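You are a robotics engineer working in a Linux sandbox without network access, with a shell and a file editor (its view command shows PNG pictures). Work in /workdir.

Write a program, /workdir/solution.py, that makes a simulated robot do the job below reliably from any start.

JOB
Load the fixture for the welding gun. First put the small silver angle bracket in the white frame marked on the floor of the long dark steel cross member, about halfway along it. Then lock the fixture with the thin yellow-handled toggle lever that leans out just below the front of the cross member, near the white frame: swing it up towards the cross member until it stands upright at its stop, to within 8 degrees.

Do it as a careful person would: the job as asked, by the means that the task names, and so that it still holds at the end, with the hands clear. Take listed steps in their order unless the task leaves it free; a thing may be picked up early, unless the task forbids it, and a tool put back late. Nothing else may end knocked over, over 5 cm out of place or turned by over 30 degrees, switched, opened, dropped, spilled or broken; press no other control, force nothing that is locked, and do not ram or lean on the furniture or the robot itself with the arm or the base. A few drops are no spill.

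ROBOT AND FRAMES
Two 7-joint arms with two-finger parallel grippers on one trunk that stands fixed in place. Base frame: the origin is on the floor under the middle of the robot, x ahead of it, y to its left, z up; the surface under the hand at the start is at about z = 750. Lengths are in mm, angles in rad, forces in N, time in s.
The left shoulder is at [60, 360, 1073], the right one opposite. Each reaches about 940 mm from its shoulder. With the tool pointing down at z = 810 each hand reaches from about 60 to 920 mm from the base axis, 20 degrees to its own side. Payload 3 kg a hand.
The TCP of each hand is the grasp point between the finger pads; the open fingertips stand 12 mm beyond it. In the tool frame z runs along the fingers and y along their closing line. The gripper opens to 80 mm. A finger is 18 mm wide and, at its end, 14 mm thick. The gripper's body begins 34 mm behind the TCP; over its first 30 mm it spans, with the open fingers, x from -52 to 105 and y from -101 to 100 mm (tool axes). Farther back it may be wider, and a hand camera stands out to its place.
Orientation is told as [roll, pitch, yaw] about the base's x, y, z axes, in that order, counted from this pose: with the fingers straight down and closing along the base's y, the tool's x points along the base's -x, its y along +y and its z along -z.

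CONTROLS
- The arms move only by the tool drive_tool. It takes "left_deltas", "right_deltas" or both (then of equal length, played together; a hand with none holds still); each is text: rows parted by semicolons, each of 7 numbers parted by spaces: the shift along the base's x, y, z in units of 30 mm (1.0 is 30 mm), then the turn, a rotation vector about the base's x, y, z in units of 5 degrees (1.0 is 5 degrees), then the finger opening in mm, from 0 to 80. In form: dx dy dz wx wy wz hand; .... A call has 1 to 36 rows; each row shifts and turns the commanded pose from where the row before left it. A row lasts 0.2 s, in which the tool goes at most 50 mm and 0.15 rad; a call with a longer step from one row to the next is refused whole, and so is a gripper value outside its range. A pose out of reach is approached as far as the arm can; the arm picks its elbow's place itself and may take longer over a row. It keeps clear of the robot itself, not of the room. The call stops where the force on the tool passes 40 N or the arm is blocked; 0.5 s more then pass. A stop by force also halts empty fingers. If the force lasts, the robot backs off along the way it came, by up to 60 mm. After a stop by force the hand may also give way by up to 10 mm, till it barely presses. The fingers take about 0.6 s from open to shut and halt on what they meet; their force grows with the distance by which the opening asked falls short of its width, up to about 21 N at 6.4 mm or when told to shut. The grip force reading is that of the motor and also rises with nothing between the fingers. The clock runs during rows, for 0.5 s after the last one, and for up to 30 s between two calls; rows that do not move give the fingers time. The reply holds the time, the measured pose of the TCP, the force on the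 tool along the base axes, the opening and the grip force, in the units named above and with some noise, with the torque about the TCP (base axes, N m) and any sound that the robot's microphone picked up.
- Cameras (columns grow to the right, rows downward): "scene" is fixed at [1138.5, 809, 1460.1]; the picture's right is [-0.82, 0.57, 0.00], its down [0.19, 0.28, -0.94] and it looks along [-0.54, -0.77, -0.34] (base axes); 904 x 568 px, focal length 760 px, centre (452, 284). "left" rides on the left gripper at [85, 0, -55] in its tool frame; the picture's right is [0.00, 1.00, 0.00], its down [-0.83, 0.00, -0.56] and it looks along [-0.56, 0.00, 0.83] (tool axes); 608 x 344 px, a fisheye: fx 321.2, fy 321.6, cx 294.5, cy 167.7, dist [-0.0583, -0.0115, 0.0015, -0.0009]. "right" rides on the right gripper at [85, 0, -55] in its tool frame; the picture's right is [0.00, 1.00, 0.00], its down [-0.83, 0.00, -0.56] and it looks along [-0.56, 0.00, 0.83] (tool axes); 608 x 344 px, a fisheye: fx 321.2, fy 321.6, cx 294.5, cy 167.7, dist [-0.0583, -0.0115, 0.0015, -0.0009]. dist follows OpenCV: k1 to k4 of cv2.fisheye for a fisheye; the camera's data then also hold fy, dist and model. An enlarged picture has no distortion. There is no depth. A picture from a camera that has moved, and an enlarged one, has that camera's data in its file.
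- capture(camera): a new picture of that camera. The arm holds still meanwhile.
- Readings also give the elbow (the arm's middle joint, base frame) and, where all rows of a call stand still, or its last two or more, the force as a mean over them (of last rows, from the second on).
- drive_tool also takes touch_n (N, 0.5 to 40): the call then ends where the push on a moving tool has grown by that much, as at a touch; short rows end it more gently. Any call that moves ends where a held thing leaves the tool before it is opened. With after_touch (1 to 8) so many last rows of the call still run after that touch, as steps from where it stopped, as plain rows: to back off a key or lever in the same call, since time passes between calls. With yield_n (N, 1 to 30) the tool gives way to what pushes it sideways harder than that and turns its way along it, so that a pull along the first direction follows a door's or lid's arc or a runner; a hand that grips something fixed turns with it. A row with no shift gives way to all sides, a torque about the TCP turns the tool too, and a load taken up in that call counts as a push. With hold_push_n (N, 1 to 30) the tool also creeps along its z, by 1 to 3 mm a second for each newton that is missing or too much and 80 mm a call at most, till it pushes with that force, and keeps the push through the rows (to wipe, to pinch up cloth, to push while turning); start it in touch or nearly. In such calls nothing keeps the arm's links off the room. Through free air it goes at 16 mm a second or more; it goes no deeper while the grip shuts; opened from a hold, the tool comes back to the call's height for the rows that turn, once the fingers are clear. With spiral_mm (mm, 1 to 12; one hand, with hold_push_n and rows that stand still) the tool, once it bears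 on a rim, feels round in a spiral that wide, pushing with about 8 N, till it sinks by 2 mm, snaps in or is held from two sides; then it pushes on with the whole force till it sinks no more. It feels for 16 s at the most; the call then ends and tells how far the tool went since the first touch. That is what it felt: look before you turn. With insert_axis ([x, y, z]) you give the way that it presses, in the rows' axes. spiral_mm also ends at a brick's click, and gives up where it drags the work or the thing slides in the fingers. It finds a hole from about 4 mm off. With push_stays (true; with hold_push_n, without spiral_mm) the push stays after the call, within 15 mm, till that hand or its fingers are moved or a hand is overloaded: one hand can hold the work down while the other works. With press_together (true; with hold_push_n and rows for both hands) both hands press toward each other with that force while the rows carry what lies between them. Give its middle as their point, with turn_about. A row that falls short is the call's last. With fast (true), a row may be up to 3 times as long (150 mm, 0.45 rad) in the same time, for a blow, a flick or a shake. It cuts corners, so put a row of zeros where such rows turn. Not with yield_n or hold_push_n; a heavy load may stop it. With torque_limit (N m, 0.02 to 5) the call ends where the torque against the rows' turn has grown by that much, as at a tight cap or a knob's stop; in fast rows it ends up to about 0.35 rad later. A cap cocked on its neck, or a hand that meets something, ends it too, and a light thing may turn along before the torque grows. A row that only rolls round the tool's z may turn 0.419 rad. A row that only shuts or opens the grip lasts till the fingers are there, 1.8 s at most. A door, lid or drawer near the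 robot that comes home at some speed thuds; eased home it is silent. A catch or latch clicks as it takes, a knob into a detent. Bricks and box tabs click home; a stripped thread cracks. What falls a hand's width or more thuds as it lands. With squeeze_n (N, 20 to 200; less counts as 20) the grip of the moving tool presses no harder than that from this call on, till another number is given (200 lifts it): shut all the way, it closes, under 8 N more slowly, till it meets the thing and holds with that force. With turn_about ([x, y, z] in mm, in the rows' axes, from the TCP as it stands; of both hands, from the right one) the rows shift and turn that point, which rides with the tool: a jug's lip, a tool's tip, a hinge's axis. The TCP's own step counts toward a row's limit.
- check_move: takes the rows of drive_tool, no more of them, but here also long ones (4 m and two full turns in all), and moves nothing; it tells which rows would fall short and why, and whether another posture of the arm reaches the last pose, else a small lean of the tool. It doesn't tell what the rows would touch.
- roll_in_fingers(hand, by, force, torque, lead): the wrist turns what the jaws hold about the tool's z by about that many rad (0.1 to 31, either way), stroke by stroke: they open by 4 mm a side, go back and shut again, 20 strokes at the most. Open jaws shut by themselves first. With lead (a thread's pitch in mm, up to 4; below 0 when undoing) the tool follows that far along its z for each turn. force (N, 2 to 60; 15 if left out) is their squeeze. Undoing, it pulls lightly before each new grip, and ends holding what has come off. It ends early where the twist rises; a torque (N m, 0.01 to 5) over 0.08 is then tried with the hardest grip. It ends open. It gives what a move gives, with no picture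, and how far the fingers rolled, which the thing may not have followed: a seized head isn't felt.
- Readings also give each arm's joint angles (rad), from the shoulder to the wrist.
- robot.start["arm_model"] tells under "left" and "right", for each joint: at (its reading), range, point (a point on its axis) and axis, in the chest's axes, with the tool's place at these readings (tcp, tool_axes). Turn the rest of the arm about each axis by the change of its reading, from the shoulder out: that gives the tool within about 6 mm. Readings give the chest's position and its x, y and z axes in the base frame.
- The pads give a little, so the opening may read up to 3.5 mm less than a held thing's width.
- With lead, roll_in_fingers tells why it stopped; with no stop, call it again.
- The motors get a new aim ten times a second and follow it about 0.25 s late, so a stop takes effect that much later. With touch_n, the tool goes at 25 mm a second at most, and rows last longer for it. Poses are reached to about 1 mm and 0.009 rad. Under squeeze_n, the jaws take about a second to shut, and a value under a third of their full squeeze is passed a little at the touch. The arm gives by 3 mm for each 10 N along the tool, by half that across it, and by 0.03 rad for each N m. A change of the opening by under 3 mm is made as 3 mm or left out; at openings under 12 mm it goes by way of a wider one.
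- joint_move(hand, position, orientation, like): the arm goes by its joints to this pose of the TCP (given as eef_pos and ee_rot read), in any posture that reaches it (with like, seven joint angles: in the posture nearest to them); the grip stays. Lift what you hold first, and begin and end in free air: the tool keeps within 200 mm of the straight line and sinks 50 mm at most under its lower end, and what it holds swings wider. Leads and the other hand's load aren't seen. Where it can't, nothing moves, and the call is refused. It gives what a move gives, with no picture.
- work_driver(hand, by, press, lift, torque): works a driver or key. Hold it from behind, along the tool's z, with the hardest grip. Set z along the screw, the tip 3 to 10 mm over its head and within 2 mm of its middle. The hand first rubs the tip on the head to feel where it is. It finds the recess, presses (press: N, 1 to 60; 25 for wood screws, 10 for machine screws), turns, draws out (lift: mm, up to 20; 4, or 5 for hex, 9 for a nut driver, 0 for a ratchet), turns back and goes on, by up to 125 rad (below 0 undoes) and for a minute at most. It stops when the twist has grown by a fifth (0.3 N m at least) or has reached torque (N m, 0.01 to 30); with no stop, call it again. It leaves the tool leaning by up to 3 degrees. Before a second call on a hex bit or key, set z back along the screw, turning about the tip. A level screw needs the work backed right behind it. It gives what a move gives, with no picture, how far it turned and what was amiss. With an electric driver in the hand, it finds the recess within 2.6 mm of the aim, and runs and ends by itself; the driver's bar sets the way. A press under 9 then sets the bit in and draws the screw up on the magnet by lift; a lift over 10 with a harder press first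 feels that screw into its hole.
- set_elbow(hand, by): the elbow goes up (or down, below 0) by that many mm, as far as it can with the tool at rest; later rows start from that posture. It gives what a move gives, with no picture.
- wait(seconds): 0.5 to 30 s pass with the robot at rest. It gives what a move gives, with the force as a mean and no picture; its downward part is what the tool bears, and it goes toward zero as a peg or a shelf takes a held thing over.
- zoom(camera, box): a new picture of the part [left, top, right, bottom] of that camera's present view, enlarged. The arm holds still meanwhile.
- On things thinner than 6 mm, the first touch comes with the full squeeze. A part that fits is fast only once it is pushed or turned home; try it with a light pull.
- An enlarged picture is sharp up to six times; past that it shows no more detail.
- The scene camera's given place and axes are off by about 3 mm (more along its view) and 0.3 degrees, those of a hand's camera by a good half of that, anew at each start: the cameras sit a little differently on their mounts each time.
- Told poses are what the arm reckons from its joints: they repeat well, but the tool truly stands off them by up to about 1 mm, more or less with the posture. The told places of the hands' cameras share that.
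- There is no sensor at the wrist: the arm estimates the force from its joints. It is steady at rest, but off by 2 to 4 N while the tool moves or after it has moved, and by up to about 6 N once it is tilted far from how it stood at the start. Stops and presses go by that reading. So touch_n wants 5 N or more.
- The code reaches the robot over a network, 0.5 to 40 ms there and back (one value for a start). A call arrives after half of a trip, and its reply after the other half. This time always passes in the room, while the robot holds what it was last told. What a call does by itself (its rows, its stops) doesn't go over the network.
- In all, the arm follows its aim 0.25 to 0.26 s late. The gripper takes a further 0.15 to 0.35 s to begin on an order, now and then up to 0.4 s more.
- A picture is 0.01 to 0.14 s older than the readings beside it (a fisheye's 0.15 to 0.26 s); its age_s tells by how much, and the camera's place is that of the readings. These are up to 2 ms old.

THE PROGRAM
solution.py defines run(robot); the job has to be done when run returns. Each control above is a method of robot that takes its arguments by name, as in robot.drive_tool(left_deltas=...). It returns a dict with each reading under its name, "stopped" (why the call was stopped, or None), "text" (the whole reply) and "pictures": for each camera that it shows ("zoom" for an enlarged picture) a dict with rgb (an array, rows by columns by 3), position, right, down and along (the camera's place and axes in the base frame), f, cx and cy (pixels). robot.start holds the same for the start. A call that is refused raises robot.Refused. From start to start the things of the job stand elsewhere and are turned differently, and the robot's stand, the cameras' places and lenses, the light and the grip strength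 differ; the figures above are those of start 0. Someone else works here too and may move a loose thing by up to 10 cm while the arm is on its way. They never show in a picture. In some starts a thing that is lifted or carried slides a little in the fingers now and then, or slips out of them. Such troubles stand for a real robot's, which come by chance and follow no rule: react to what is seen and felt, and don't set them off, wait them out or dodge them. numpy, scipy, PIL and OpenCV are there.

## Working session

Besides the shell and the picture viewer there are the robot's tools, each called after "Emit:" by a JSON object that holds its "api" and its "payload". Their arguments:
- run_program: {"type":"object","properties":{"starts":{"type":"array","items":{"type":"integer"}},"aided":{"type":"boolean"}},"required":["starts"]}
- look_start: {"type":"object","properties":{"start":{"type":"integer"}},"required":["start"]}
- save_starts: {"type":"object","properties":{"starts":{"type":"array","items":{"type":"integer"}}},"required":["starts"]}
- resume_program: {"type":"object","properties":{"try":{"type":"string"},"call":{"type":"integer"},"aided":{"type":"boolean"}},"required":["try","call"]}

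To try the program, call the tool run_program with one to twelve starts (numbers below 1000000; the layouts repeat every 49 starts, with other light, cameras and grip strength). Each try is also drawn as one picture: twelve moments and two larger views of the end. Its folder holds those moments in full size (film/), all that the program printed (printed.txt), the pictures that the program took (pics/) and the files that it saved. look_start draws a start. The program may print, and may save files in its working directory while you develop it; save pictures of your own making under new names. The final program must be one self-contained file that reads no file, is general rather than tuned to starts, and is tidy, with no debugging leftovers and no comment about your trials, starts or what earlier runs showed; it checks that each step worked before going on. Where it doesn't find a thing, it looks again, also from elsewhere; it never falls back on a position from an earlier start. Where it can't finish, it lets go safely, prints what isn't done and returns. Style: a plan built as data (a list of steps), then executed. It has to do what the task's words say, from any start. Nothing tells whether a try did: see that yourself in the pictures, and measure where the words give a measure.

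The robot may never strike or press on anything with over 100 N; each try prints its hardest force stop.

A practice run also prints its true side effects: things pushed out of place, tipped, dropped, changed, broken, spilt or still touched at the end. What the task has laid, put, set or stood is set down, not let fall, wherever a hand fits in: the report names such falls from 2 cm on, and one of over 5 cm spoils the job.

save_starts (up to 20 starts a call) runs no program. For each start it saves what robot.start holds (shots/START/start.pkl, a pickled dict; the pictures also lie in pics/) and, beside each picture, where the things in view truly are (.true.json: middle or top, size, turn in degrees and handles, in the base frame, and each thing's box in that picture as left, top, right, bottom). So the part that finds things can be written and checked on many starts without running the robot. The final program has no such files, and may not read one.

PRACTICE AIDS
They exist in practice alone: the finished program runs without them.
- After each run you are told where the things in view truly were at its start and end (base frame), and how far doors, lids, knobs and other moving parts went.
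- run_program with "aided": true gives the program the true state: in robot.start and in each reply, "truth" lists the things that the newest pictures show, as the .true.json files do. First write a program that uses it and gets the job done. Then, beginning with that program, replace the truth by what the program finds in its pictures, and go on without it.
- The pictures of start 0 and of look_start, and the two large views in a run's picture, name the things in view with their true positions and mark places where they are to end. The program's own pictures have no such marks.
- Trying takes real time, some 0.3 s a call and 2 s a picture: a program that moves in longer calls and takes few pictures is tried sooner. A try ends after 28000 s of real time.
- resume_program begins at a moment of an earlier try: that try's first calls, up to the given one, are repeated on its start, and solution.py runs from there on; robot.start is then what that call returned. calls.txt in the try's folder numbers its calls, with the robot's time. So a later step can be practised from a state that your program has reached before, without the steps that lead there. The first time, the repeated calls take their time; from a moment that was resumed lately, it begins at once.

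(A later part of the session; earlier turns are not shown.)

```bash
cd /workdir; for d in runs/059_*; do echo "=== $d"; grep -E '##|changed|sighted|dragged|== ' $d/log.txt | cut -c1-220 | head -70; done
```

```text
=== runs/059_start0
  32.5    changed [] | true [320.0, -85.0, 775.0] t0 y-90.0
  32.5    sighted [322. -82.] of [[322.0, -82.0], [340.0, -46.0], [322.0, -122.0], [474.0, -640.0]]
  65.8 == fetch_bracket ok  [0.6, -0.6, -0.1, 2.6, -0.7, 0.6, -2.1] (57s real)
  79.2 == put_aside ok  [0.5, -0.7, 0.1, 2.4, -0.2, 1.1, -2.4] (5s real)
  81.1 ## dropped at [ 675.  188. 1181.] landed [671.0, 196.0, 774.0] t7 y-74.0
  88.7    changed [[322.0, -82.0], [332.0, -640.0]] | true [671.0, 196.0, 774.0] t7 y-74.0
  88.7    sighted [ 560. -640.] of [[474.0, -640.0], [560.0, -640.0], [600.0, -640.0], [640.0, -640.0], [322.0, -82.0], [332.0, -640.0]]
 164.9    changed [[678.0, 194.0], [300.0, -640.0], [394.0, -610.0], [402.0, -550.0]] | true [671.0, 196.0, 774.0] t7 y-74.0
 164.9    sighted [678. 192.] of [[448.0, -552.0], [462.0, -514.0], [678.0, 192.0], [678.0, -640.0], [678.0, 194.0], [300.0, -640.0], [394.0, -610.0], [402.0, -550.0]]
 174.7 == fetch_bracket the hand cannot get at the bracket  last fit [671.3, 195.1, 777.5] t81.8 y106.5 0.36 | true [671.0, 196.0, 774.0] t7 y-74.0 [0.0, -0.3, 0.1, 2.6, -0.1, 0.4, -3.0] (180s real)
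 186.8 == put_aside ok  [0.5, -0.7, 0.1, 2.4, -0.2, 1.1, -2.4] (8s real)
 193.8    changed [[322.0, -82.0], [334.0, -640.0]] | true [671.0, 196.0, 774.0] t7 y-74.0
 193.8    sighted [ 562. -640.] of [[474.0, -640.0], [562.0, -640.0], [602.0, -640.0], [642.0, -640.0], [322.0, -82.0], [334.0, -640.0]]
 269.3    changed [[678.0, 194.0], [398.0, -546.0], [302.0, -640.0], [484.0, -640.0]] | true [671.0, 196.0, 774.0] t7 y-74.0
 269.3    sighted [678. 192.] of [[446.0, -540.0], [468.0, -506.0], [678.0, 192.0], [678.0, -640.0], [678.0, 194.0], [398.0, -546.0], [302.0, -640.0], [484.0, -640.0]]
 279.4 == fetch_bracket the hand cannot get at the bracket  last fit [670.8, 196.1, 781.1] t83.1 y106.4 0.38 | true [671.0, 196.0, 774.0] t7 y-74.0 [-0.0, -0.3, 0.1, 2.6, -0.0, 0.4, -3.0] (226s real)
 291.4 == put_aside ok  [0.5, -0.7, 0.1, 2.4, -0.2, 1.1, -2.4] (19s real)
 299.6    changed [[678.0, 194.0], [482.0, -640.0], [292.0, -640.0], [186.0, -518.0]] | true [671.0, 196.0, 774.0] t7 y-74.0
 299.6    sighted [678. 192.] of [[448.0, -554.0], [460.0, -514.0], [678.0, 192.0], [582.0, -640.0], [678.0, 194.0], [482.0, -640.0], [292.0, -640.0], [186.0, -518.0]]
 309.9 == fetch_bracket the hand cannot get at the bracket  last fit [672.0, 194.2, 774.8] t81.1 y106.2 0.35 | true [671.0, 196.0, 774.0] t7 y-74.0 [0.0, -0.3, 0.1, 2.6, -0.1, 0.4, -3.0] (51s real)
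 322.1 == put_aside ok  [0.5, -0.7, 0.1, 2.4, -0.2, 1.1, -2.4] (17s real)
 322.1 ## 0 FAILED 251s ['nd cannot get at the bracket', 'nd cannot get at the bracket', 'nd cannot get at the bracket'] [671.0, 196.0, 774.0] t7 y-74.0
=== runs/059_start4583
  32.0    changed [] | true [320.0, 299.0, 775.0] t0 y-90.0
  32.0    sighted [322. 296.] of [[322.0, 296.0], [322.0, 336.0], [324.0, 256.0], [464.0, -490.0]]
  50.5 == fetch_bracket the bracket is not where it was  last fit [319.7, 303.3, 781.2] t11.0 y-88.2 0.03 | true [337.0, 363.0, 775.0] t0 y-75.0 [0.6, -0.2, -0.5, 3.0, -2.7, 0.3, -0.4] (44s real)
  57.6 == put_aside ok  [0.5, -0.7, 0.1, 2.4, -0.2, 1.1, -2.4] (5s real)
  64.5    changed [[320.0, 296.0], [338.0, 358.0], [422.0, -390.0], [330.0, -588.0]] | true [337.0, 363.0, 775.0] t0 y-75.0
  64.5    sighted [342. 360.] of [[342.0, 360.0], [342.0, 400.0], [306.0, 378.0], [340.0, 320.0], [320.0, 296.0], [338.0, 358.0], [422.0, -390.0], [330.0, -588.0]]
 100.8 == fetch_bracket ok  [0.6, -0.8, -0.4, 2.7, -0.8, 0.6, -2.3] (49s real)
 113.6 == put_aside ok  [0.5, -0.7, 0.1, 2.4, -0.2, 1.1, -2.4] (5s real)
 115.5 ## dropped at [ 648.  272. 1180.] landed [608.0, 389.0, 752.0] t135 y55.0
 123.0    changed [[322.0, 296.0], [596.0, 368.0], [632.0, 416.0]] | true [608.0, 389.0, 752.0] t135 y55.0
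 123.0    sighted [614. 392.] of [[614.0, 392.0], [574.0, 392.0], [618.0, 352.0], [596.0, 428.0], [322.0, 296.0], [596.0, 368.0], [632.0, 416.0]]
 154.0    dragged [609.0, 389.0, 772.0] lean[0.0, -30.0] spin180 -> [534.0, 389.0, 772.0] lean[0.0, -30.0] spin180 now [539.0, 389.0, 823.0] lean[0.0, -30.0] spin180
 164.1    changed [[320.0, 296.0], [540.0, 390.0]] | true [547.0, 390.0, 752.0] t135 y94.0
 164.1    sighted [542. 392.] of [[542.0, 392.0], [518.0, 360.0], [582.0, 390.0], [560.0, 428.0], [320.0, 296.0], [540.0, 390.0]]
 217.2    changed [[470.0, 266.0], [320.0, 296.0], [428.0, -424.0], [330.0, -590.0]] | true [466.0, 268.0, 772.0] t0 y87.0
 217.2    sighted [466. 266.] of [[466.0, 266.0], [442.0, 298.0], [490.0, 234.0], [490.0, 298.0], [470.0, 266.0], [320.0, 296.0], [428.0, -424.0], [330.0, -590.0]]
 249.7 == fetch_bracket the bracket slipped in or out of the fingers  last fit [469.4, 266.4, 769.6] t9.1 y86.7 0.57 | true [466.0, 268.0, 772.0] t0 y87.0 [0.2, 0.4, -0.0, 2.1, 0.1, 1.4, 0.1] (145s real)
 259.8 == put_aside ok  [0.6, -0.7, 0.1, 2.4, -0.2, 1.1, -2.4] (7s real)
 267.5    changed [[436.0, 268.0], [320.0, 296.0], [420.0, -390.0], [336.0, -588.0]] | true [433.0, 268.0, 772.0] t0 y88.0
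 267.5    sighted [434. 266.] of [[434.0, 266.0], [410.0, 298.0], [458.0, 298.0], [458.0, 234.0], [436.0, 268.0], [320.0, 296.0], [420.0, -390.0], [336.0, -588.0]]
 308.5 == fetch_bracket ok  [0.6, -0.8, -0.3, 2.7, -0.8, 0.6, -2.3] (71s real)
 308.5 ## 0 ok 202s ['slip'] [433.0, 268.0, 772.0] t0 y88.0
 320.9 == put_aside ok  [0.5, -0.7, 0.1, 2.4, -0.2, 1.1, -2.4] (7s real)
 322.8 ## dropped at [ 640.  271. 1180.] landed [623.0, 270.0, 772.0] t0 y-89.0
 330.3    changed [[320.0, 296.0], [618.0, 270.0], [334.0, -590.0]] | true [623.0, 270.0, 772.0] t0 y-89.0
 330.3    sighted [622. 274.] of [[622.0, 274.0], [654.0, 298.0], [598.0, 242.0], [646.0, 242.0], [320.0, 296.0], [618.0, 270.0], [334.0, -590.0]]
 363.9 == fetch_bracket the bracket slipped in or out of the fingers  last fit [625.7, 269.3, 770.9] t0.4 y-89.6 0.58 | true [623.0, 270.0, 772.0] t0 y-89.0 [0.3, 0.4, -0.2, 2.3, 0.1, 0.0, 0.2] (77s real)
 376.0 == put_aside ok  [0.6, -0.7, 0.1, 2.4, -0.2, 1.1, -2.4] (14s real)
 383.4    changed [[320.0, 296.0], [620.0, 274.0]] | true [626.0, 274.0, 772.0] t0 y-92.0
 383.4    sighted [624. 276.] of [[624.0, 276.0], [656.0, 300.0], [648.0, 244.0], [600.0, 244.0], [320.0, 296.0], [620.0, 274.0]]
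 419.6   stop: stopped in row 9 (left hand): the force on the tool changed by as much as was asked; the c
 439.6    changed [[466.0, 266.0], [320.0, 296.0], [420.0, -388.0], [330.0, -586.0]] | true [466.0, 266.0, 772.0] t0 y-90.0
 439.6    sighted [468. 266.] of [[468.0, 266.0], [492.0, 298.0], [492.0, 234.0], [444.0, 234.0], [466.0, 266.0], [320.0, 296.0], [420.0, -388.0], [330.0, -586.0]]
 470.5 == fetch_bracket the bracket slipped in or out of the fingers  last fit [465.6, 266.2, 768.7] t0.4 y-90.0 0.76 | true [466.0, 266.0, 772.0] t0 y-90.0 [1.0, -0.8, -0.9, 2.8, -1.6, 0.6, -1.8] (178s real)
 477.7 == put_aside ok  [0.5, -0.7, 0.1, 2.4, -0.2, 1.1, -2.4] (9s real)
 485.4    changed [[454.0, 266.0], [320.0, 296.0], [326.0, -562.0]] | true [455.0, 266.0, 772.0] t0 y-90.0
 485.4    sighted [458. 266.] of [[458.0, 266.0], [434.0, 234.0], [482.0, 298.0], [476.0, 230.0], [454.0, 266.0], [320.0, 296.0], [326.0, -562.0]]
 516.4 == fetch_bracket ok  [1.0, -1.0, -0.6, 2.7, -1.1, 0.9, -2.1] (67s real)
 516.4 ## 1 ok 202s ['slip', 'slip'] [455.0, 266.0, 772.0] t0 y-90.0
 530.4 == put_aside ok  [0.5, -0.7, 0.1, 2.4, -0.2, 1.1, -2.4] (10s real)
 532.3 ## dropped at [ 668.  276. 1180.] landed [592.0, 473.0, 772.0] t0 y-134.0
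 539.8    changed [[320.0, 296.0], [588.0, 468.0], [428.0, -392.0], [434.0, -452.0]] | true [592.0, 473.0, 772.0] t0 y-134.0
 539.8    sighted [588. 468.] of [[588.0, 468.0], [624.0, 486.0], [570.0, 432.0], [590.0, 508.0], [320.0, 296.0], [588.0, 468.0], [428.0, -392.0], [434.0, -452.0]]
 571.3 == fetch_bracket the bracket slipped in or out of the fingers  last fit [591.0, 473.4, 768.4] t2.6 y-133.4 0.53 | true [592.0, 473.0, 772.0] t0 y-134.0 [1.4, -1.3, -1.9, 2.4, -2.0, 0.4, -2.7] (75s real)
 579.8 == put_aside ok  [0.5, -0.7, 0.1, 2.4, -0.2, 1.1, -2.4] (12s real)
 587.2    changed [[320.0, 296.0], [614.0, 430.0]] | true [617.0, 428.0, 772.0] t90 y-132.0
 587.2    sighted [608. 418.] of [[608.0, 418.0], [610.0, 458.0], [648.0, 420.0], [630.0, 384.0], [320.0, 296.0], [614.0, 430.0]]
 619.5 == fetch_bracket the bracket slipped in or out of the fingers  last fit [616.4, 428.2, 768.4] t89.9 y-132.3 0.71 | true [617.0, 428.0, 772.0] t90 y-132.0 [1.8, -0.6, -2.0, 2.5, -2.1, 0.3, -1.8] (80s real)
 627.9 == put_aside ok  [0.5, -0.7, 0.1, 2.4, -0.2, 1.1, -2.4] (11s real)
 635.4    changed [[320.0, 296.0], [476.0, 390.0], [430.0, -428.0]] | true [477.0, 393.0, 772.0] t0 y-108.0
 635.4    sighted [478. 388.] of [[478.0, 388.0], [510.0, 412.0], [472.0, 428.0], [446.0, 364.0], [320.0, 296.0], [476.0, 390.0], [430.0, -428.0]]
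 668.1 == fetch_bracket the bracket slipped in or out of the fingers  last fit [477.4, 392.8, 768.4] t0.5 y-107.8 0.72 | true [477.0, 393.0, 772.0] t0 y-108.0 [1.4, -1.1, -1.2, 2.8, -1.9, 1.0, -1.7] (77s real)
 676.1 == put_aside ok  [0.5, -0.7, 0.1, 2.4, -0.2, 1.1, -2.4] (9s real)
 683.7    changed [[320.0, 296.0], [436.0, 262.0], [422.0, -390.0]] | true [437.0, 262.0, 772.0] t0 y-94.0
 683.7    sighted [440. 260.] of [[440.0, 260.0], [464.0, 292.0], [416.0, 292.0], [416.0, 228.0], [320.0, 296.0], [436.0, 262.0], [422.0, -390.0]]
 715.3 == fetch_bracket ok  [1.0, -0.9, -0.6, 2.7, -1.1, 0.9, -2.1] (78s real)
 715.3 ## 2 ok 193s ['slip', 'slip', 'slip'] [437.0, 262.0, 772.0] t0 y-94.0
=== runs/059_start5000
  32.7    changed [] | true [320.0, -26.0, 775.0] t0 y-90.0
  32.7    sighted [318. -22.] of [[318.0, -22.0], [320.0, 18.0], [562.0, -640.0], [644.0, -640.0]]
  65.4 == fetch_bracket ok  [0.6, -0.6, -0.1, 2.6, -0.7, 0.6, -2.2] (52s real)
  79.1 == put_aside ok  [0.6, -0.7, 0.1, 2.4, -0.2, 1.1, -2.4] (6s real)
  81.1 ## dropped at [ 703.  193. 1179.] landed [457.0, 235.0, 772.0] t0 y166.0
  88.7    changed [[458.0, 236.0], [318.0, -20.0]] | true [457.0, 235.0, 772.0] t0 y166.0
  88.7    sighted [458. 236.] of [[458.0, 236.0], [418.0, 236.0], [490.0, 212.0], [494.0, 254.0], [458.0, 236.0], [318.0, -20.0]]
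 134.5 == fetch_bracket ok  [2.3, 1.4, -2.1, 2.5, 1.2, 1.0, -3.5] (53s real)
 134.5 ## 0 ok 63s [] [457.0, 235.0, 772.0] t0 y166.0
 151.8 == put_aside ok  [0.6, -0.7, 0.1, 2.4, -0.2, 1.1, -2.4] (8s real)
 153.7 ## dropped at [ 639.  185. 1180.] landed [621.0, 185.0, 772.0] t0 y-90.0
 161.3    changed [[614.0, 184.0], [318.0, -20.0], [328.0, -632.0], [424.0, -610.0]] | true [621.0, 185.0, 772.0] t0 y-90.0
 161.3    sighted [618. 184.] of [[618.0, 184.0], [642.0, 216.0], [642.0, 152.0], [594.0, 216.0], [614.0, 184.0], [318.0, -20.0], [328.0, -632.0], [424.0, -610.0]]
 199.1   stop: stopped in row 10 (left hand): the force on the tool changed by as much as was asked; the 
 215.7    changed [[464.0, 166.0], [318.0, -20.0]] | true [467.0, 166.0, 772.0] t0 y-89.0
 215.7    sighted [468. 166.] of [[468.0, 166.0], [492.0, 198.0], [492.0, 134.0], [444.0, 198.0], [464.0, 166.0], [318.0, -20.0]]
 247.5 == fetch_bracket ok  [0.4, -0.6, 0.1, 2.6, -0.5, 0.5, -2.3] (99s real)
 247.5 ## 1 ok 108s [] [467.0, 166.0, 772.0] t0 y-89.0
 260.5 == put_aside ok  [0.6, -0.7, 0.1, 2.4, -0.2, 1.1, -2.4] (5s real)
 262.4 ## dropped at [ 680.  190. 1179.] landed [669.0, 212.0, 772.0] t0 y-101.0
 270.0    changed [[318.0, -20.0], [644.0, 208.0], [428.0, -546.0], [416.0, -606.0]] | true [669.0, 212.0, 772.0] t0 y-101.0
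 270.0    sighted [ 416. -606.] of [[582.0, -640.0], [640.0, -640.0], [542.0, -640.0], [678.0, -626.0], [318.0, -20.0], [644.0, 208.0], [428.0, -546.0], [416.0, -606.0]]
 292.8 == fetch_bracket the hand cannot get at the bracket  last fit [428.8, -597.1, 795.4] t77.9 y95.3 0.53 | true [669.0, 212.0, 772.0] t0 y-101.0 [0.9, 0.7, 0.5, 1.2, -0.8, 1.2, -1.7] (86s real)
 325.9 == put_aside ok  [0.6, -0.7, 0.1, 2.4, -0.2, 1.1, -2.4] (29s real)
 332.8    changed [[318.0, -20.0], [644.0, 208.0], [416.0, -608.0], [326.0, -628.0]] | true [669.0, 212.0, 772.0] t0 y-101.0
 332.8    sighted [ 416. -608.] of [[576.0, -640.0], [642.0, -640.0], [678.0, -622.0], [460.0, -588.0], [318.0, -20.0], [644.0, 208.0], [416.0, -608.0], [326.0, -628.0]]
 386.1    changed [[678.0, 212.0], [318.0, -20.0], [272.0, -284.0], [398.0, -502.0]] | true [669.0, 212.0, 772.0] t0 y-101.0
 386.1    sighted [678. 212.] of [[442.0, -548.0], [454.0, -508.0], [268.0, -260.0], [244.0, -292.0], [678.0, 212.0], [318.0, -20.0], [272.0, -284.0], [398.0, -502.0]]
 399.3 == fetch_bracket the hand cannot get at the bracket  last fit [668.1, 209.9, 769.1] t90.9 y78.8 0.38 | true [669.0, 212.0, 772.0] t0 y-101.0 [0.0, -0.4, 0.1, 2.6, -0.1, 0.4, -3.0] (176s real)
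 411.0 == put_aside ok  [0.5, -0.7, 0.1, 2.4, -0.2, 1.1, -2.4] (16s real)
 418.0    changed [[318.0, -20.0], [646.0, 210.0], [328.0, -630.0], [422.0, -612.0]] | true [669.0, 212.0, 772.0] t0 y-101.0
 418.0    sighted [ 422. -612.] of [[584.0, -640.0], [642.0, -640.0], [544.0, -640.0], [678.0, -622.0], [318.0, -20.0], [646.0, 210.0], [328.0, -630.0], [422.0, -612.0]]
 438.5 == fetch_bracket the hand cannot get at the bracket  last fit [427.1, -596.2, 793.5] t80.0 y96.5 0.48 | true [669.0, 212.0, 772.0] t0 y-101.0 [0.9, 0.7, 0.5, 1.1, -0.8, 1.2, -1.7] (98s real)
 466.9 == put_aside ok  [0.6, -0.7, 0.1, 2.4, -0.2, 1.1, -2.4] (33s real)
 466.9 ## 2 FAILED 214s ['nd cannot get at the bracket', 'nd cannot get at the bracket', 'nd cannot get at the bracket'] [669.0, 212.0, 772.0] t0 y-101.0
=== runs/059_start5357
  32.3    changed [] | true [320.0, 43.0, 775.0] t0 y-90.0
  32.3    sighted [316.  46.] of [[316.0, 46.0], [316.0, 6.0], [316.0, 86.0], [140.0, -44.0]]
  64.5 == fetch_bracket ok  [0.5, -0.7, -0.1, 2.7, -0.7, 0.6, -2.3] (52s real)
  77.7 == put_aside ok  [0.5, -0.7, 0.1, 2.4, -0.2, 1.1, -2.4] (5s real)
  79.7 ## dropped at [ 649.  230. 1180.] landed [659.0, 282.0, 772.0] t90 y-84.0
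  87.2    changed [[316.0, 46.0], [638.0, 284.0], [432.0, -490.0]] | true [659.0, 282.0, 772.0] t90 y-84.0
  87.2    sighted [648. 294.] of [[648.0, 294.0], [146.0, -46.0], [646.0, 254.0], [156.0, -226.0], [316.0, 46.0], [638.0, 284.0], [432.0, -490.0]]
 124.4   stop: stopped in row 8 (left hand): the force on the tool changed by as much as was asked; the c
 144.2    changed [[472.0, 218.0], [316.0, 46.0], [440.0, -496.0], [434.0, -556.0]] | true [477.0, 213.0, 772.0] t90 y-90.0
 144.2    sighted [476. 214.] of [[476.0, 214.0], [452.0, 182.0], [452.0, 246.0], [494.0, 178.0], [472.0, 218.0], [316.0, 46.0], [440.0, -496.0], [434.0, -556.0]]
 180.1   stop: stopped in row 10 (left hand): the force on the tool changed by as much as was asked; the 
 192.7    changed [[446.0, 212.0], [316.0, 46.0], [432.0, -494.0]] | true [451.0, 211.0, 772.0] t0 y-90.0
 192.7    sighted [450. 212.] of [[450.0, 212.0], [474.0, 244.0], [474.0, 180.0], [426.0, 180.0], [446.0, 212.0], [316.0, 46.0], [432.0, -494.0]]
 224.3 == fetch_bracket ok  [1.2, -0.9, -0.6, 2.6, -1.2, 1.0, -2.0] (155s real)
 224.3 ## 0 ok 154s [] [451.0, 211.0, 772.0] t0 y-90.0
 238.2 == put_aside ok  [0.5, -0.7, 0.1, 2.4, -0.2, 1.1, -2.4] (6s real)
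 240.2 ## dropped at [ 649.  230. 1180.] landed [627.0, 273.0, 772.0] t0 y-78.0
 247.6    changed [[620.0, 270.0], [316.0, 46.0], [436.0, -496.0], [406.0, -548.0]] | true [627.0, 273.0, 772.0] t0 y-78.0
 247.6    sighted [626. 274.] of [[626.0, 274.0], [650.0, 306.0], [602.0, 242.0], [590.0, 292.0], [620.0, 270.0], [316.0, 46.0], [436.0, -496.0], [406.0, -548.0]]
 283.0   stop: stopped in row 9 (left hand): the force on the tool changed by as much as was asked; the c
 303.2    changed [[504.0, 226.0], [316.0, 46.0], [440.0, -460.0]] | true [510.0, 227.0, 772.0] t0 y-90.0
 303.2    sighted [510. 226.] of [[510.0, 226.0], [542.0, 250.0], [486.0, 194.0], [534.0, 194.0], [504.0, 226.0], [316.0, 46.0], [440.0, -460.0]]
 336.3 == fetch_bracket ok  [0.6, -0.7, -0.2, 2.7, -0.7, 0.6, -2.3] (124s real)
 336.3 ## 1 ok 106s [] [510.0, 227.0, 772.0] t0 y-90.0
 349.5 == put_aside ok  [0.6, -0.7, 0.1, 2.4, -0.2, 1.1, -2.4] (8s real)
 351.4 ## dropped at [ 667.  233. 1180.] landed [652.0, 302.0, 775.0] t90 y82.0
 358.9    changed [[316.0, 46.0], [636.0, 284.0], [426.0, -492.0]] | true [652.0, 302.0, 775.0] t90 y82.0
 358.9    sighted [ 460. -444.] of [[646.0, 302.0], [156.0, -226.0], [460.0, -546.0], [460.0, -444.0], [316.0, 46.0], [636.0, 284.0], [426.0, -492.0]]
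 401.3    changed [[316.0, 46.0], [648.0, 282.0], [390.0, -450.0]] | true [652.0, 302.0, 775.0] t90 y82.0
 401.3    sighted [640. 298.] of [[440.0, -482.0], [640.0, 298.0], [464.0, -450.0], [140.0, 344.0], [316.0, 46.0], [648.0, 282.0], [390.0, -450.0]]
 437.7    dragged [649.0, 290.0, 780.0] lean[0.0, -25.0] spin0 -> [574.0, 290.0, 780.0] lean[0.0, -25.0] spin0 now [576.0, 289.0, 830.0] lean[0.0, -25.0] spin0
 450.2    changed [[316.0, 46.0], [578.0, 332.0], [434.0, -490.0]] | true [570.0, 342.0, 775.0] t90 y128.0
 450.2    sighted [578. 332.] of [[594.0, 350.0], [460.0, -550.0], [156.0, -224.0], [146.0, -50.0], [316.0, 46.0], [578.0, 332.0], [434.0, -490.0]]
 508.7    dragged [581.0, 337.0, 780.0] lean[0.0, -30.0] spin180 -> [506.0, 337.0, 780.0] lean[0.0, -30.0] spin180 now [506.0, 337.0, 829.0] lean[0.0, -30.0] spin180
 519.3    changed [[316.0, 46.0], [496.0, 318.0], [482.0, 394.0]] | true [492.0, 336.0, 775.0] t90 y121.0
 519.3    sighted [ 460. -506.] of [[512.0, 344.0], [460.0, -546.0], [146.0, -48.0], [460.0, -506.0], [316.0, 46.0], [496.0, 318.0], [482.0, 394.0]]
 599.4    changed [[316.0, 46.0], [496.0, 318.0], [482.0, 398.0], [400.0, -456.0]] | true [492.0, 336.0, 775.0] t90 y121.0
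 599.4    sighted [500. 340.] of [[442.0, -480.0], [500.0, 340.0], [466.0, -512.0], [466.0, -448.0], [316.0, 46.0], [496.0, 318.0], [482.0, 398.0], [400.0, -456.0]]
 697.7   stop: stopped in row 10 (left hand): the force on the tool changed by as much as was asked; the 
 711.2    changed [[460.0, 212.0], [316.0, 46.0], [484.0, 396.0]] | true [465.0, 211.0, 772.0] t0 y-79.0
 711.2    sighted [466. 212.] of [[466.0, 212.0], [442.0, 180.0], [490.0, 244.0], [434.0, 236.0], [460.0, 212.0], [316.0, 46.0], [484.0, 396.0]]
 727.6 == fetch_bracket the left hand fell short of its aim  last fit [462.7, 212.6, 773.8] t0.2 y-78.6 0.82 | true [465.0, 211.0, 772.0] t0 y-79.0 [-1.4, -0.9, 2.0, 2.8, -0.1, -0.6, -1.9] (863s real)
 734.8 == put_aside ok  [0.5, -0.7, 0.1, 2.4, -0.2, 1.1, -2.4] (11s real)
 741.6    changed [[460.0, 212.0], [316.0, 46.0], [430.0, -492.0], [482.0, 396.0]] | true [465.0, 211.0, 772.0] t0 y-79.0
 741.6    sighted [466. 212.] of [[466.0, 212.0], [442.0, 180.0], [490.0, 244.0], [434.0, 236.0], [460.0, 212.0], [316.0, 46.0], [430.0, -492.0], [482.0, 396.0]]
 773.1 == fetch_bracket ok  [0.6, -0.7, -0.2, 2.7, -0.7, 0.6, -2.3] (69s real)
 773.1 ## 2 ok 431s ['t hand fell short of its aim'] [465.0, 211.0, 772.0] t0 y-79.0
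```

```bash
cd /workdir; cat src/a_core.py src/b_models.py src/c_vision.py src/d_table.py
```

```text
"""Load the welding fixture: set the angle bracket in the white frame, then lock the toggle lever.

Lengths are in mm and angles in degrees. A pose is a 4 x 4 matrix in the base frame.
"""
from collections import deque, namedtuple
from functools import lru_cache, partial
from itertools import product

import cv2
import numpy as np
from scipy.spatial.transform import Rotation

# ---------------------------------------------------------------- geometry

X, Y, Z = np.eye(3)
EDGE_SPACING = 2.5


def shift(x=0.0, y=0.0, z=0.0):
    pose = np.eye(4)
    pose[:3, 3] = x, y, z
    return pose


def turn(axis, angle):
    pose = np.eye(4)
    pose[:3, :3] = Rotation.from_rotvec(np.radians(angle) * np.asarray(axis, float)).as_matrix()
    return pose


def at(point, pose):
    """The pose with its origin put at the point."""
    pose = pose.copy()
    pose[:3, 3] = point
    return pose


def carry(pose, points):
    return np.asarray(points, float) @ pose[:3, :3].T + pose[:3, 3]


def inverse(pose):
    return np.linalg.inv(pose)


def heading(pose):
    return np.degrees(np.arctan2(-pose[0, 1], pose[1, 1]))


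def gap(a, b):
    """Distance and angle between two poses."""
    angle = Rotation.from_matrix(a[:3, :3] @ b[:3, :3].T).magnitude()
    return np.linalg.norm(a[:3, 3] - b[:3, 3]), np.degrees(angle)


def unit(v):
    return v / (np.linalg.norm(v, axis=-1, keepdims=True) + 1e-9)


class Shape:
    """Convex prisms and painted lines, with points spread along their edges."""

    def __init__(self, prisms=(), lines=()):
        self.solids, edges = [], list(lines)
        for base, rise in prisms:
            base, rise = np.array(base, float), np.array(rise, float)
            ahead = np.roll(base, -1, axis=0)
            edges += [*zip(base, ahead), *zip(base + rise, ahead + rise), *zip(base, base + rise)]
            normals = unit(np.vstack([np.cross(ahead - base, rise), rise, rise]))
            anchors = np.vstack([base, base[0], base[0] + rise])
            normals *= np.sign(np.sum(normals * (anchors - base.mean(0) - rise / 2), 1))[:, None]
            self.solids.append((normals, np.sum(normals * anchors, 1)))
        self.corners = np.array(edges, float).reshape(-1, 3)
        points, steps = [], []
        for a, b in np.array(edges, float):
            n = int(round(np.linalg.norm(b - a) / EDGE_SPACING))
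            if n > 1:
                points += [a + (b - a) * (i + 0.5) / n for i in range(n)]
                steps += [(b - a) / n] * n
        self.points, self.steps = np.array(points), np.array(steps)

    def hides(self, points, eye):
        """Which points lie behind a solid as seen from the eye, all in the shape's own frame."""
        hidden = np.zeros(len(points), bool)
        for normals, offsets in self.solids:
            rate = (eye - points) @ normals.T + 1e-9
            crossing = (offsets - 0.1 - points @ normals.T) / rate
            enter = np.where(rate < 0, crossing, 0).max(1)
            hidden |= enter < np.where(rate > 0, crossing, 1).min(1)
        return hidden

    def contains(self, points):
        return any(np.all(points @ normals.T < offsets, axis=1).any() for normals, offsets in self.solids)


def box(xs, ys, zs):
    base = [(xs[0], ys[0]), (xs[1], ys[0]), (xs[1], ys[1]), (xs[0], ys[1])]
    return [(x, y, zs[0]) for x, y in base], (0, 0, zs[1] - zs[0])


def loop(points):
    return list(zip(points, np.roll(points, -1, axis=0)))


def circle(radius, corners):
    angles = np.linspace(0, 2 * np.pi, corners, endpoint=False)
    return radius * np.c_[np.cos(angles), np.sin(angles)]


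# ---------------------------------------------------------------- what the things look like

TABLE_Z = 750.0

# The bracket's origin is the middle of its foot's underside; x runs from the toe to the upright.
FOOT = [(20.1, -25), (20.1, 25), (-16, 25), (-22, 19.3), (-22, -19.3), (-16, -25)]
UPRIGHT = [(-25, 0), (25, 0), (25, 34), (16, 44), (-16, 44), (-25, 34)]
BRACKET = Shape(
    prisms=[([(x, y, 0) for x, y in FOOT], 1.9 * Z),
            ([(20.1, y, z) for y, z in UPRIGHT], 1.9 * X),
            ([(20.1, y, 28 + z) for y, z in circle(7.5, 6)], -7 * X)],
    lines=[line for x in (13.1, 22) for line in loop([(x, y, 28 + z) for y, z in circle(4, 6)])])
BRACKET_MIDDLE = np.array([8.0, 0.0, 14.0])
RESTING = [np.eye(4), turn(Y, 90), turn(X, 90), turn(X, -90), turn(Y, -135)]
LEGS_SWAPPED = shift(22) @ turn(unit(Z - X), 180) @ shift(-22)

# The frame's origin is where the bracket's origin belongs; its thick bar marks the upright's side.
OUTLINE = [(-28, -31), (34, -31), (34, 31), (-28, 31)]
FRAME = Shape(lines=[line for outline in (
    OUTLINE,
    [(-25.5, -28.5), (26.5, -28.5), (26.5, 28.5), (-25.5, 28.5)],
    *(circle(radius, 14) + (0, side) for radius in (11.2, 14) for side in (-50, 50)),
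) for line in loop([(x, y, 0) for x, y in outline])])

# The lever's origin is its pivot; z runs along the handle and y along the pivot's axis.
HANDLE = Shape([box((-5.5, 5.5), (-7.5, 7.5), (20, 68))])
LEVER_FROM_FRAME = np.array([-165.0, -105.0, -90.0])


def fixture_height(x, y):
    """Upper bound of the fixture in the frame's own axes: posts, clamps, then the member."""
    wall = np.where((y > -79) & (y < 51), 33.0, 49.0)
    floor = np.where((y > -135) & (y < 150), 0.0, 150.0)
    return np.select([x < -288, x < -258, x < -88, x < -70, x < 70], [-np.inf, -120.0, -20.0, wall, floor], 60.0)


DOWN = np.diag([-1.0, 1.0, -1.0, 1.0])
CAMERA_MOUNT = [box((20, 105), (-25, 25), (-75, -34)), box((-52, -20), (-17, 17), (-82, -46))]
WRIST = [box((-42, 42), (-42, 42), (-270, -110))]


@lru_cache(maxsize=None)
def hand_shape(opening, whole=True):
    """Fingers and palm in the tool's frame; whole adds the camera mount and the wrist."""
    parts = [box((-21, 21), (-101, 101), (-110, -34))]
    for side in (-1, 1):
        inner = opening / 2
        parts.append(box((-9, 9), (side * inner, side * (inner + 14)), (-12, 12)))
        link = [(inner, -12), (inner + 14, -8), (inner + 38, -34), (inner + 14, -34)]
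        parts.append(([(-9, side * y, z) for y, z in link], 18 * X))
    return Shape(parts + (CAMERA_MOUNT + WRIST if whole else []))


# ---------------------------------------------------------------- fitting shapes to pictures

class View:
    """A picture with its camera, and the fingers that may hide something in it."""

    def __init__(self, picture, fingers=None):
        self.rgb = np.ascontiguousarray(picture["rgb"])
        self.eye = np.array(picture["position"], float)
        self.axes = np.array([picture["right"], picture["down"], picture["along"]], float)
        self.focal = np.array([picture["f"], picture.get("fy", picture["f"])], float)
        self.centre = np.array([picture["cx"], picture["cy"]], float)
        self.fisheye = picture["dist"] if picture.get("model") == "fisheye" else None
        self.size = np.array(self.rgb.shape[1::-1])
        self.fingers = fingers
        self.heeded = np.ones(self.rgb.shape[:2], bool)
        self.grains = {}

    def project(self, points):
        local = (np.asarray(points, float) - self.eye) @ self.axes.T
        if self.fisheye is None:
            return self.centre + self.focal * local[..., :2] / np.maximum(local[..., 2:], 1e-3)
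        angle = np.arctan2(np.linalg.norm(local[..., :2], axis=-1, keepdims=True), local[..., 2:])
        angle = np.minimum(angle, 1.4)
        bent = angle * (1 + sum(k * angle ** (2 * i + 2) for i, k in enumerate(self.fisheye)))
        return self.centre + self.focal * bent * unit(local[..., :2])

    def pixels_per_mm(self, point):
        return self.focal[0] / np.linalg.norm(np.asarray(point) - self.eye)

    def sees(self, points):
        pixels = self.project(points)
        seen = np.all((pixels > 2) & (pixels < self.size - 3), axis=-1)
        if self.fingers:
            tool, shape = self.fingers
            seen &= ~shape.hides(carry(inverse(tool), points), carry(inverse(tool), self.eye))
        return seen

    def sample(self, image, pixels):
        return cv2.remap(image, pixels.astype(np.float32), None, cv2.INTER_LINEAR)

    def grain(self, blur):
        """Edge strength (0 to 1) and direction as a doubled angle, spread over blur pixels."""
        blur = 2 ** (round(2 * np.log2(blur)) / 2) if blur > 0.7 else 0
        if 0 not in self.grains:
            image = cv2.GaussianBlur(np.sqrt(self.rgb.astype(np.float32)), (0, 0), 0.9)
            gx, gy = cv2.Sobel(image, -1, 1, 0), cv2.Sobel(image, -1, 0, 1)
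            energy = (gx * gx + gy * gy).sum(2)
            weak = 6 * np.median(energy) + 0.3
            around = cv2.dilate(energy, np.ones((3, 3)))
            field = np.dstack([(gx * gx - gy * gy).sum(2), 2 * (gx * gy).sum(2)])
            self.grains[0] = field * (self.heeded / (around + weak))[..., None]
        if blur not in self.grains:
            self.grains[blur] = cv2.GaussianBlur(self.grains[0], (0, 0), blur) * np.hypot(1, blur / 1.2)
        return self.grains[blur]

    def edges(self, shape, pose, every=1):
        """The shape's visible edge points, their normals in the picture and their lengths in mm.

        Edges that fall together in the picture share their length.
        """
        points, steps = shape.points[::every], shape.steps[::every] @ pose[:3, :3].T
        shown = ~shape.hides(points, carry(inverse(pose), self.eye))
        points = carry(pose, points)
        shown &= self.sees(points)
        points, steps = points[shown], steps[shown]
        starts, ends = self.project([points, points + every * steps]) / self.pixels_per_mm(pose[:3, 3])
        lengths, tangents = np.linalg.norm(ends - starts, axis=1), unit(ends - starts)
        normals = tangents[:, ::-1] * (1, -1)
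        along, across = (axes @ starts.T - np.sum(axes * starts, 1)[:, None] for axes in (tangents, normals))
        span = every * EDGE_SPACING
        near = np.clip(1 - np.abs(along) / span, 0, 1) * np.clip(1.3 - np.abs(across), 0, 1)
        crowding = (near * (np.abs(normals @ normals.T) > 0.9)) @ lengths / span
        return points, normals, lengths / np.maximum(crowding, 1)

    def support(self, pixels, normals, blur):
        """How well the picture bears out edges with these normals, from 0 to 1."""
        if not pixels.size:
            return np.zeros(pixels.shape[:-1])
        field = self.sample(self.grain(blur), pixels)
        nx, ny = normals.T
        match = field[..., 0] * (nx * nx - ny * ny) + field[..., 1] * 2 * nx * ny
        return np.clip(match * np.clip(3 * match / (np.linalg.norm(field, axis=-1) + 1e-6) - 2, 0, 1), 0, 1)


Fit = namedtuple("Fit", "pose share score")
EXPECTED_SUPPORT = 0.35
ANY_WAY, LEVEL = (1, 1, 1, 1, 1, 1), (1, 1, 1, 0, 0, 1)
SHIFTING, SLIDING = (1, 1, 1, 0, 0, 0), (1, 1, 0, 0, 0, 1)


def best_of(fits):
    return max(fits, key=lambda fit: fit.score)


def rate(shape, pose, views):
    """The share of the shape's edges that the views bear out, and a score to rank poses by."""
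    found = total = 0.0
    for view in views:
        points, normals, lengths = view.edges(shape, pose)
        offsets = np.array([-0.7, 0, 0.7])[:, None, None] * normals
        found += view.support(view.project(points) + offsets, normals, 0).max(0) @ lengths
        total += lengths.sum()
    return Fit(pose, found / max(total, 60), (found - EXPECTED_SUPPORT * total) / len(views))


def refine(shape, pose, views, reach=4.0, free=ANY_WAY):
    """Pull the shape's edges onto those in the views. free: shifts along and turns about x, y, z."""
    free = np.array(free) * (1, 1, 1, 0.04, 0.04, 0.04)
    spread = np.linspace(-2, 2, 13)
    for width in np.geomspace(reach, 0.35, 12):
        pivot = carry(pose, shape.points.mean(0))
        normal, pull = 0.5 * np.eye(6), np.zeros(6)
        for view in views:
            points, normals, lengths = view.edges(shape, pose)
            scale = view.pixels_per_mm(pivot)
            pixels, offsets = view.project(points), spread * max(width * scale, 1.0)
            support = view.support(pixels + offsets[:, None, None] * normals, normals, width * scale / 4)
            belief = support ** 2 * np.exp(-spread ** 2 / 2)[:, None] + 1e-6
            errors = offsets @ belief / belief.sum(0) / scale
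            weights = lengths * belief.max(0)
            moves = np.stack([np.sum((view.project(points + d) - pixels) * normals, 1) for d in (X, Y, Z)], 1)
            slopes = np.hstack([moves, np.cross(points - pivot, moves)]) * free / scale
            normal += slopes.T @ (slopes * weights[:, None])
            pull += slopes.T @ (weights * errors)
        step = 1.3 * free * np.linalg.solve(normal, pull)
        pose = shift(*(pivot + step[:3])) @ turn(step[3:], np.degrees(1)) @ shift(*-pivot) @ pose
    return rate(shape, pose, views)


def search(shape, poses, views, extent, pitch=3.0, keep=24, free=ANY_WAY):
    """Slide each pose by up to the extent along x and y; refine the best and return the winner."""
    xs, ys = (np.arange(-half, half + 0.1, pitch) for half in extent)
    slides = np.array([(x, y, 0) for x in xs for y in ys])
    ranked = []
    for pose in poses:
        scores = np.zeros(len(slides))
        for view in views:
            points, normals, lengths = view.edges(shape, pose, every=2)
            blur = 0.5 * pitch * view.pixels_per_mm(pose[:3, 3])
            support = view.support(view.project(slides[:, None] + points), normals, blur)
            scores += (support - EXPECTED_SUPPORT) @ lengths
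        ranked.append((scores.max(), shift(*slides[scores.argmax()]) @ pose))
    ranked = [pose for _, pose in sorted(ranked, key=lambda entry: -entry[0])]
    # A wide reach pulls in a rough guess; a short one keeps a good guess off the edges of things close by.
    best = best_of([*(refine(shape, pose, views, 1.3 * pitch, free) for pose in ranked[:keep]),
                    *(refine(shape, pose, views, 0.5 * pitch, free) for pose in ranked[:keep // 3])])
    return best_of([best, refine(shape, best.pose, views, 2.0, free)])


def grow(mask, cells):
    disc = cv2.getStructuringElement(cv2.MORPH_ELLIPSE, (2 * cells + 1,) * 2)
    return cv2.dilate(mask.astype(np.uint8), disc) > 0


def hues(image, blur):
    """The shares of red, green and blue in each pixel."""
    image = cv2.GaussianBlur(image.astype(np.float32), (0, 0), blur)
    return cv2.split(image / (image.sum(2, keepdims=True) + 20))


def grey_only(view, point):
    """Heed only the edges in and round patches of grey, for things at about this point."""
    red, green, blue = hues(view.rgb, 2.0)
    coloured = (np.abs(red - green) > 0.09) | (np.abs(green - blue) > 0.07)
    scale = view.pixels_per_mm(point)
    view.heeded = grow(~grow(coloured, round(1.5 * scale)), round(14 * scale))
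    return view


def yellow_only(view):
    red, green, blue = cv2.split(view.rgb.astype(np.float32))
    yellow = (np.minimum(red, 1.25 * green) - blue) / (red + green + blue + 30)
    view.rgb = view.rgb * np.clip((yellow - 0.17) / 0.1, 0, 1)[..., None]
    return view


def lying(attitude, spot):
    """The bracket in this attitude with its middle over the spot and its lowest point level with it."""
    pose = at((0, 0, 0), attitude)
    middle, lowest = carry(pose, BRACKET_MIDDLE), carry(pose, BRACKET.corners)[:, 2].min()
    return at((spot[0] - middle[0], spot[1] - middle[1], spot[2] - lowest), pose)


def tell_legs_apart(fit, views, floor):
    """The better of the fit and its look-alike, rated view by view, as views disagree a little.

    A pose that reaches well below the floor is a mirror image, and counts for nothing.
    """
    fits = []
    for pose in (fit.pose, refine(BRACKET, fit.pose @ LEGS_SWAPPED, views, 2.0).pose):
        _, shares, scores = zip(*(refine(BRACKET, pose, [view], 1.5, SHIFTING) for view in views))
        sunk = carry(pose, BRACKET.corners)[:, 2].min() < floor - 20
        fits.append(Fit(pose, 0.0, 0.0) if sunk else Fit(pose, np.mean(shares), np.mean(scores)))
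    return best_of(fits)


def find_resting(views, spot, extent=(24, 24)):
    """The bracket near the spot, lying on any of its sides."""
    poses = [lying(turn(Z, yaw) @ rest, spot) for rest in RESTING for yaw in range(0, 360, 10)]
    return tell_legs_apart(search(BRACKET, poses, views, extent), views, spot[2])


def find_leaning(views, spot):
    """The bracket near the spot in any attitude, as when it is propped up on something."""
    tilts = np.degrees(np.arccos(np.linspace(-0.8, 0.995, 130)))
    leans = [turn(Y, tilt) @ turn(Z, 137.508 * i) for i, tilt in enumerate(tilts)]
    poses = [lying(turn(Z, yaw) @ lean, spot) for lean in leans for yaw in range(0, 360, 18)]
    return tell_legs_apart(search(BRACKET, poses, views, (16, 16), 4.0, keep=60), views, spot[2])


class TableMap:
    """The table seen from above in square cells, sorted by colour."""

    CELL, CORNER, CELLS = 2.0, np.array([140.0, -640.0]), (270, 640)
    MAP_Z = TABLE_Z + 14

    def __init__(self, view):
        self.view = view
        self.places = self.CORNER + self.CELL * np.dstack(np.indices(self.CELLS))
        points = np.dstack([self.places, np.full(self.CELLS, self.MAP_Z)])
        self.seen = ~grow(~view.sees(points.reshape(-1, 3)).reshape(self.CELLS), 8)
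        self.colours = view.sample(view.rgb, view.project(points)).astype(np.float32)
        red, green, blue = hues(self.colours, 0.6)
        cast = np.median((green - blue)[self.seen])
        warmth = green - blue - cast
        self.blue = self.seen & (warmth < -0.05) & (red < green)
        self.warm = self.seen & (warmth > 0.03)
        self.grey = self.seen & (np.abs(red - green - cast / 2) < 0.06) & (np.abs(warmth) < 0.03)
        self.trays = np.zeros(self.CELLS, np.uint8)
        for outline in cv2.findContours(grow(self.blue, 1).astype(np.uint8), cv2.RETR_EXTERNAL,
                                        cv2.CHAIN_APPROX_SIMPLE)[0]:
            if cv2.contourArea(outline) * self.CELL ** 2 > 8000:
                cv2.fillConvexPoly(self.trays, cv2.convexHull(outline), 1)
        self.trays = self.trays > 0
        self.heights = np.zeros(self.CELLS)

    def cells(self, points):
        index = np.round((points[..., :2] - self.CORNER) / self.CELL).astype(int)
        return np.clip(index, 0, np.array(self.CELLS) - 1)

    def peaks(self, weight, count, apart, least=-np.inf):
        """The places of greatest weight that lie this far apart."""
        for _ in range(count):
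            if weight.max() > least:
                place = self.places.reshape(-1, 2)[weight.argmax()]
                weight = np.where(np.linalg.norm(self.places - place, axis=2) < apart, -np.inf, weight)
                yield np.append(place, TABLE_Z)

    def changed_spots(self, earlier, count=4):
        """Where this map differs most from an earlier one that was made from the same place."""
        both = self.seen & earlier.seen
        gain = np.median(earlier.colours[both], 0) / np.median(self.colours[both], 0)
        change = cv2.GaussianBlur(np.sqrt(gain * self.colours) - np.sqrt(earlier.colours), (0, 0), 1.5)
        return self.peaks(cv2.GaussianBlur(np.linalg.norm(change, axis=2) * both, (0, 0), 7), count, 60, least=0.8)

    def grey_spots(self, first, count=4):
        """Where the bracket may be: patches of grey in a tray, or grey that the first map lacks."""
        fixed = grow(first.grey & ~first.trays | ~first.seen & ~self.trays, 4)
        amount = cv2.GaussianBlur(self.grey.astype(np.float32), (0, 0), 7)
        bulk = cv2.blur(self.grey.astype(np.float32), (61, 61)) > 0.45
        fresh = cv2.GaussianBlur((self.grey & ~fixed).astype(np.float32), (0, 0), 7)
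        return self.peaks(np.where(grow(bulk, 10), 0.2 * fresh, fresh + 0.1 * amount), count, 40)

    def measure_heights(self, bracket):
        """Estimate how high everything but the bracket stands; things count as a bit higher than wide."""
        rays = carry(bracket, BRACKET.corners) - self.view.eye
        shadow = self.view.eye + rays * (self.MAP_Z - self.view.eye[2]) / rays[:, 2:]
        own = np.zeros(self.CELLS, np.uint8)
        cv2.fillConvexPoly(own, cv2.convexHull(self.cells(shadow)[:, ::-1].astype(np.int32)), 1)
        things = (self.grey & ~grow(self.trays, 2) | grow(self.warm, 2)) & ~grow(own, 3)
        radii = cv2.distanceTransform(things.astype(np.uint8), cv2.DIST_L2, 3) * self.CELL
        count, labels = cv2.connectedComponents(things.astype(np.uint8))
        self.heights = np.where(self.trays, np.where(grow(~self.trays, 3), 18.0, 3.0), 0.0)
        for label in range(1, count):
            thing = labels == label
            if thing.sum() * self.CELL ** 2 > 300 or self.warm[thing].sum() > 3:
                self.heights[grow(thing, 1)] = np.clip(2.4 * radii[thing].max(), 24, 110)

    def height(self, points):
        cells = self.cells(points)
        return TABLE_Z + self.heights[cells[..., 0], cells[..., 1]]

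    def free_spots(self, near, count=2):
        """Places on the bare table with room round them, not far from the given one."""
        bare = self.seen & (self.heights == 0) & (self.places[..., 0] < 630)
        room = cv2.distanceTransform(bare.astype(np.uint8), cv2.DIST_L2, 5) * self.CELL
        return self.peaks(np.minimum(room, 100) - 0.15 * np.linalg.norm(self.places - near, axis=2), count, 50)
```

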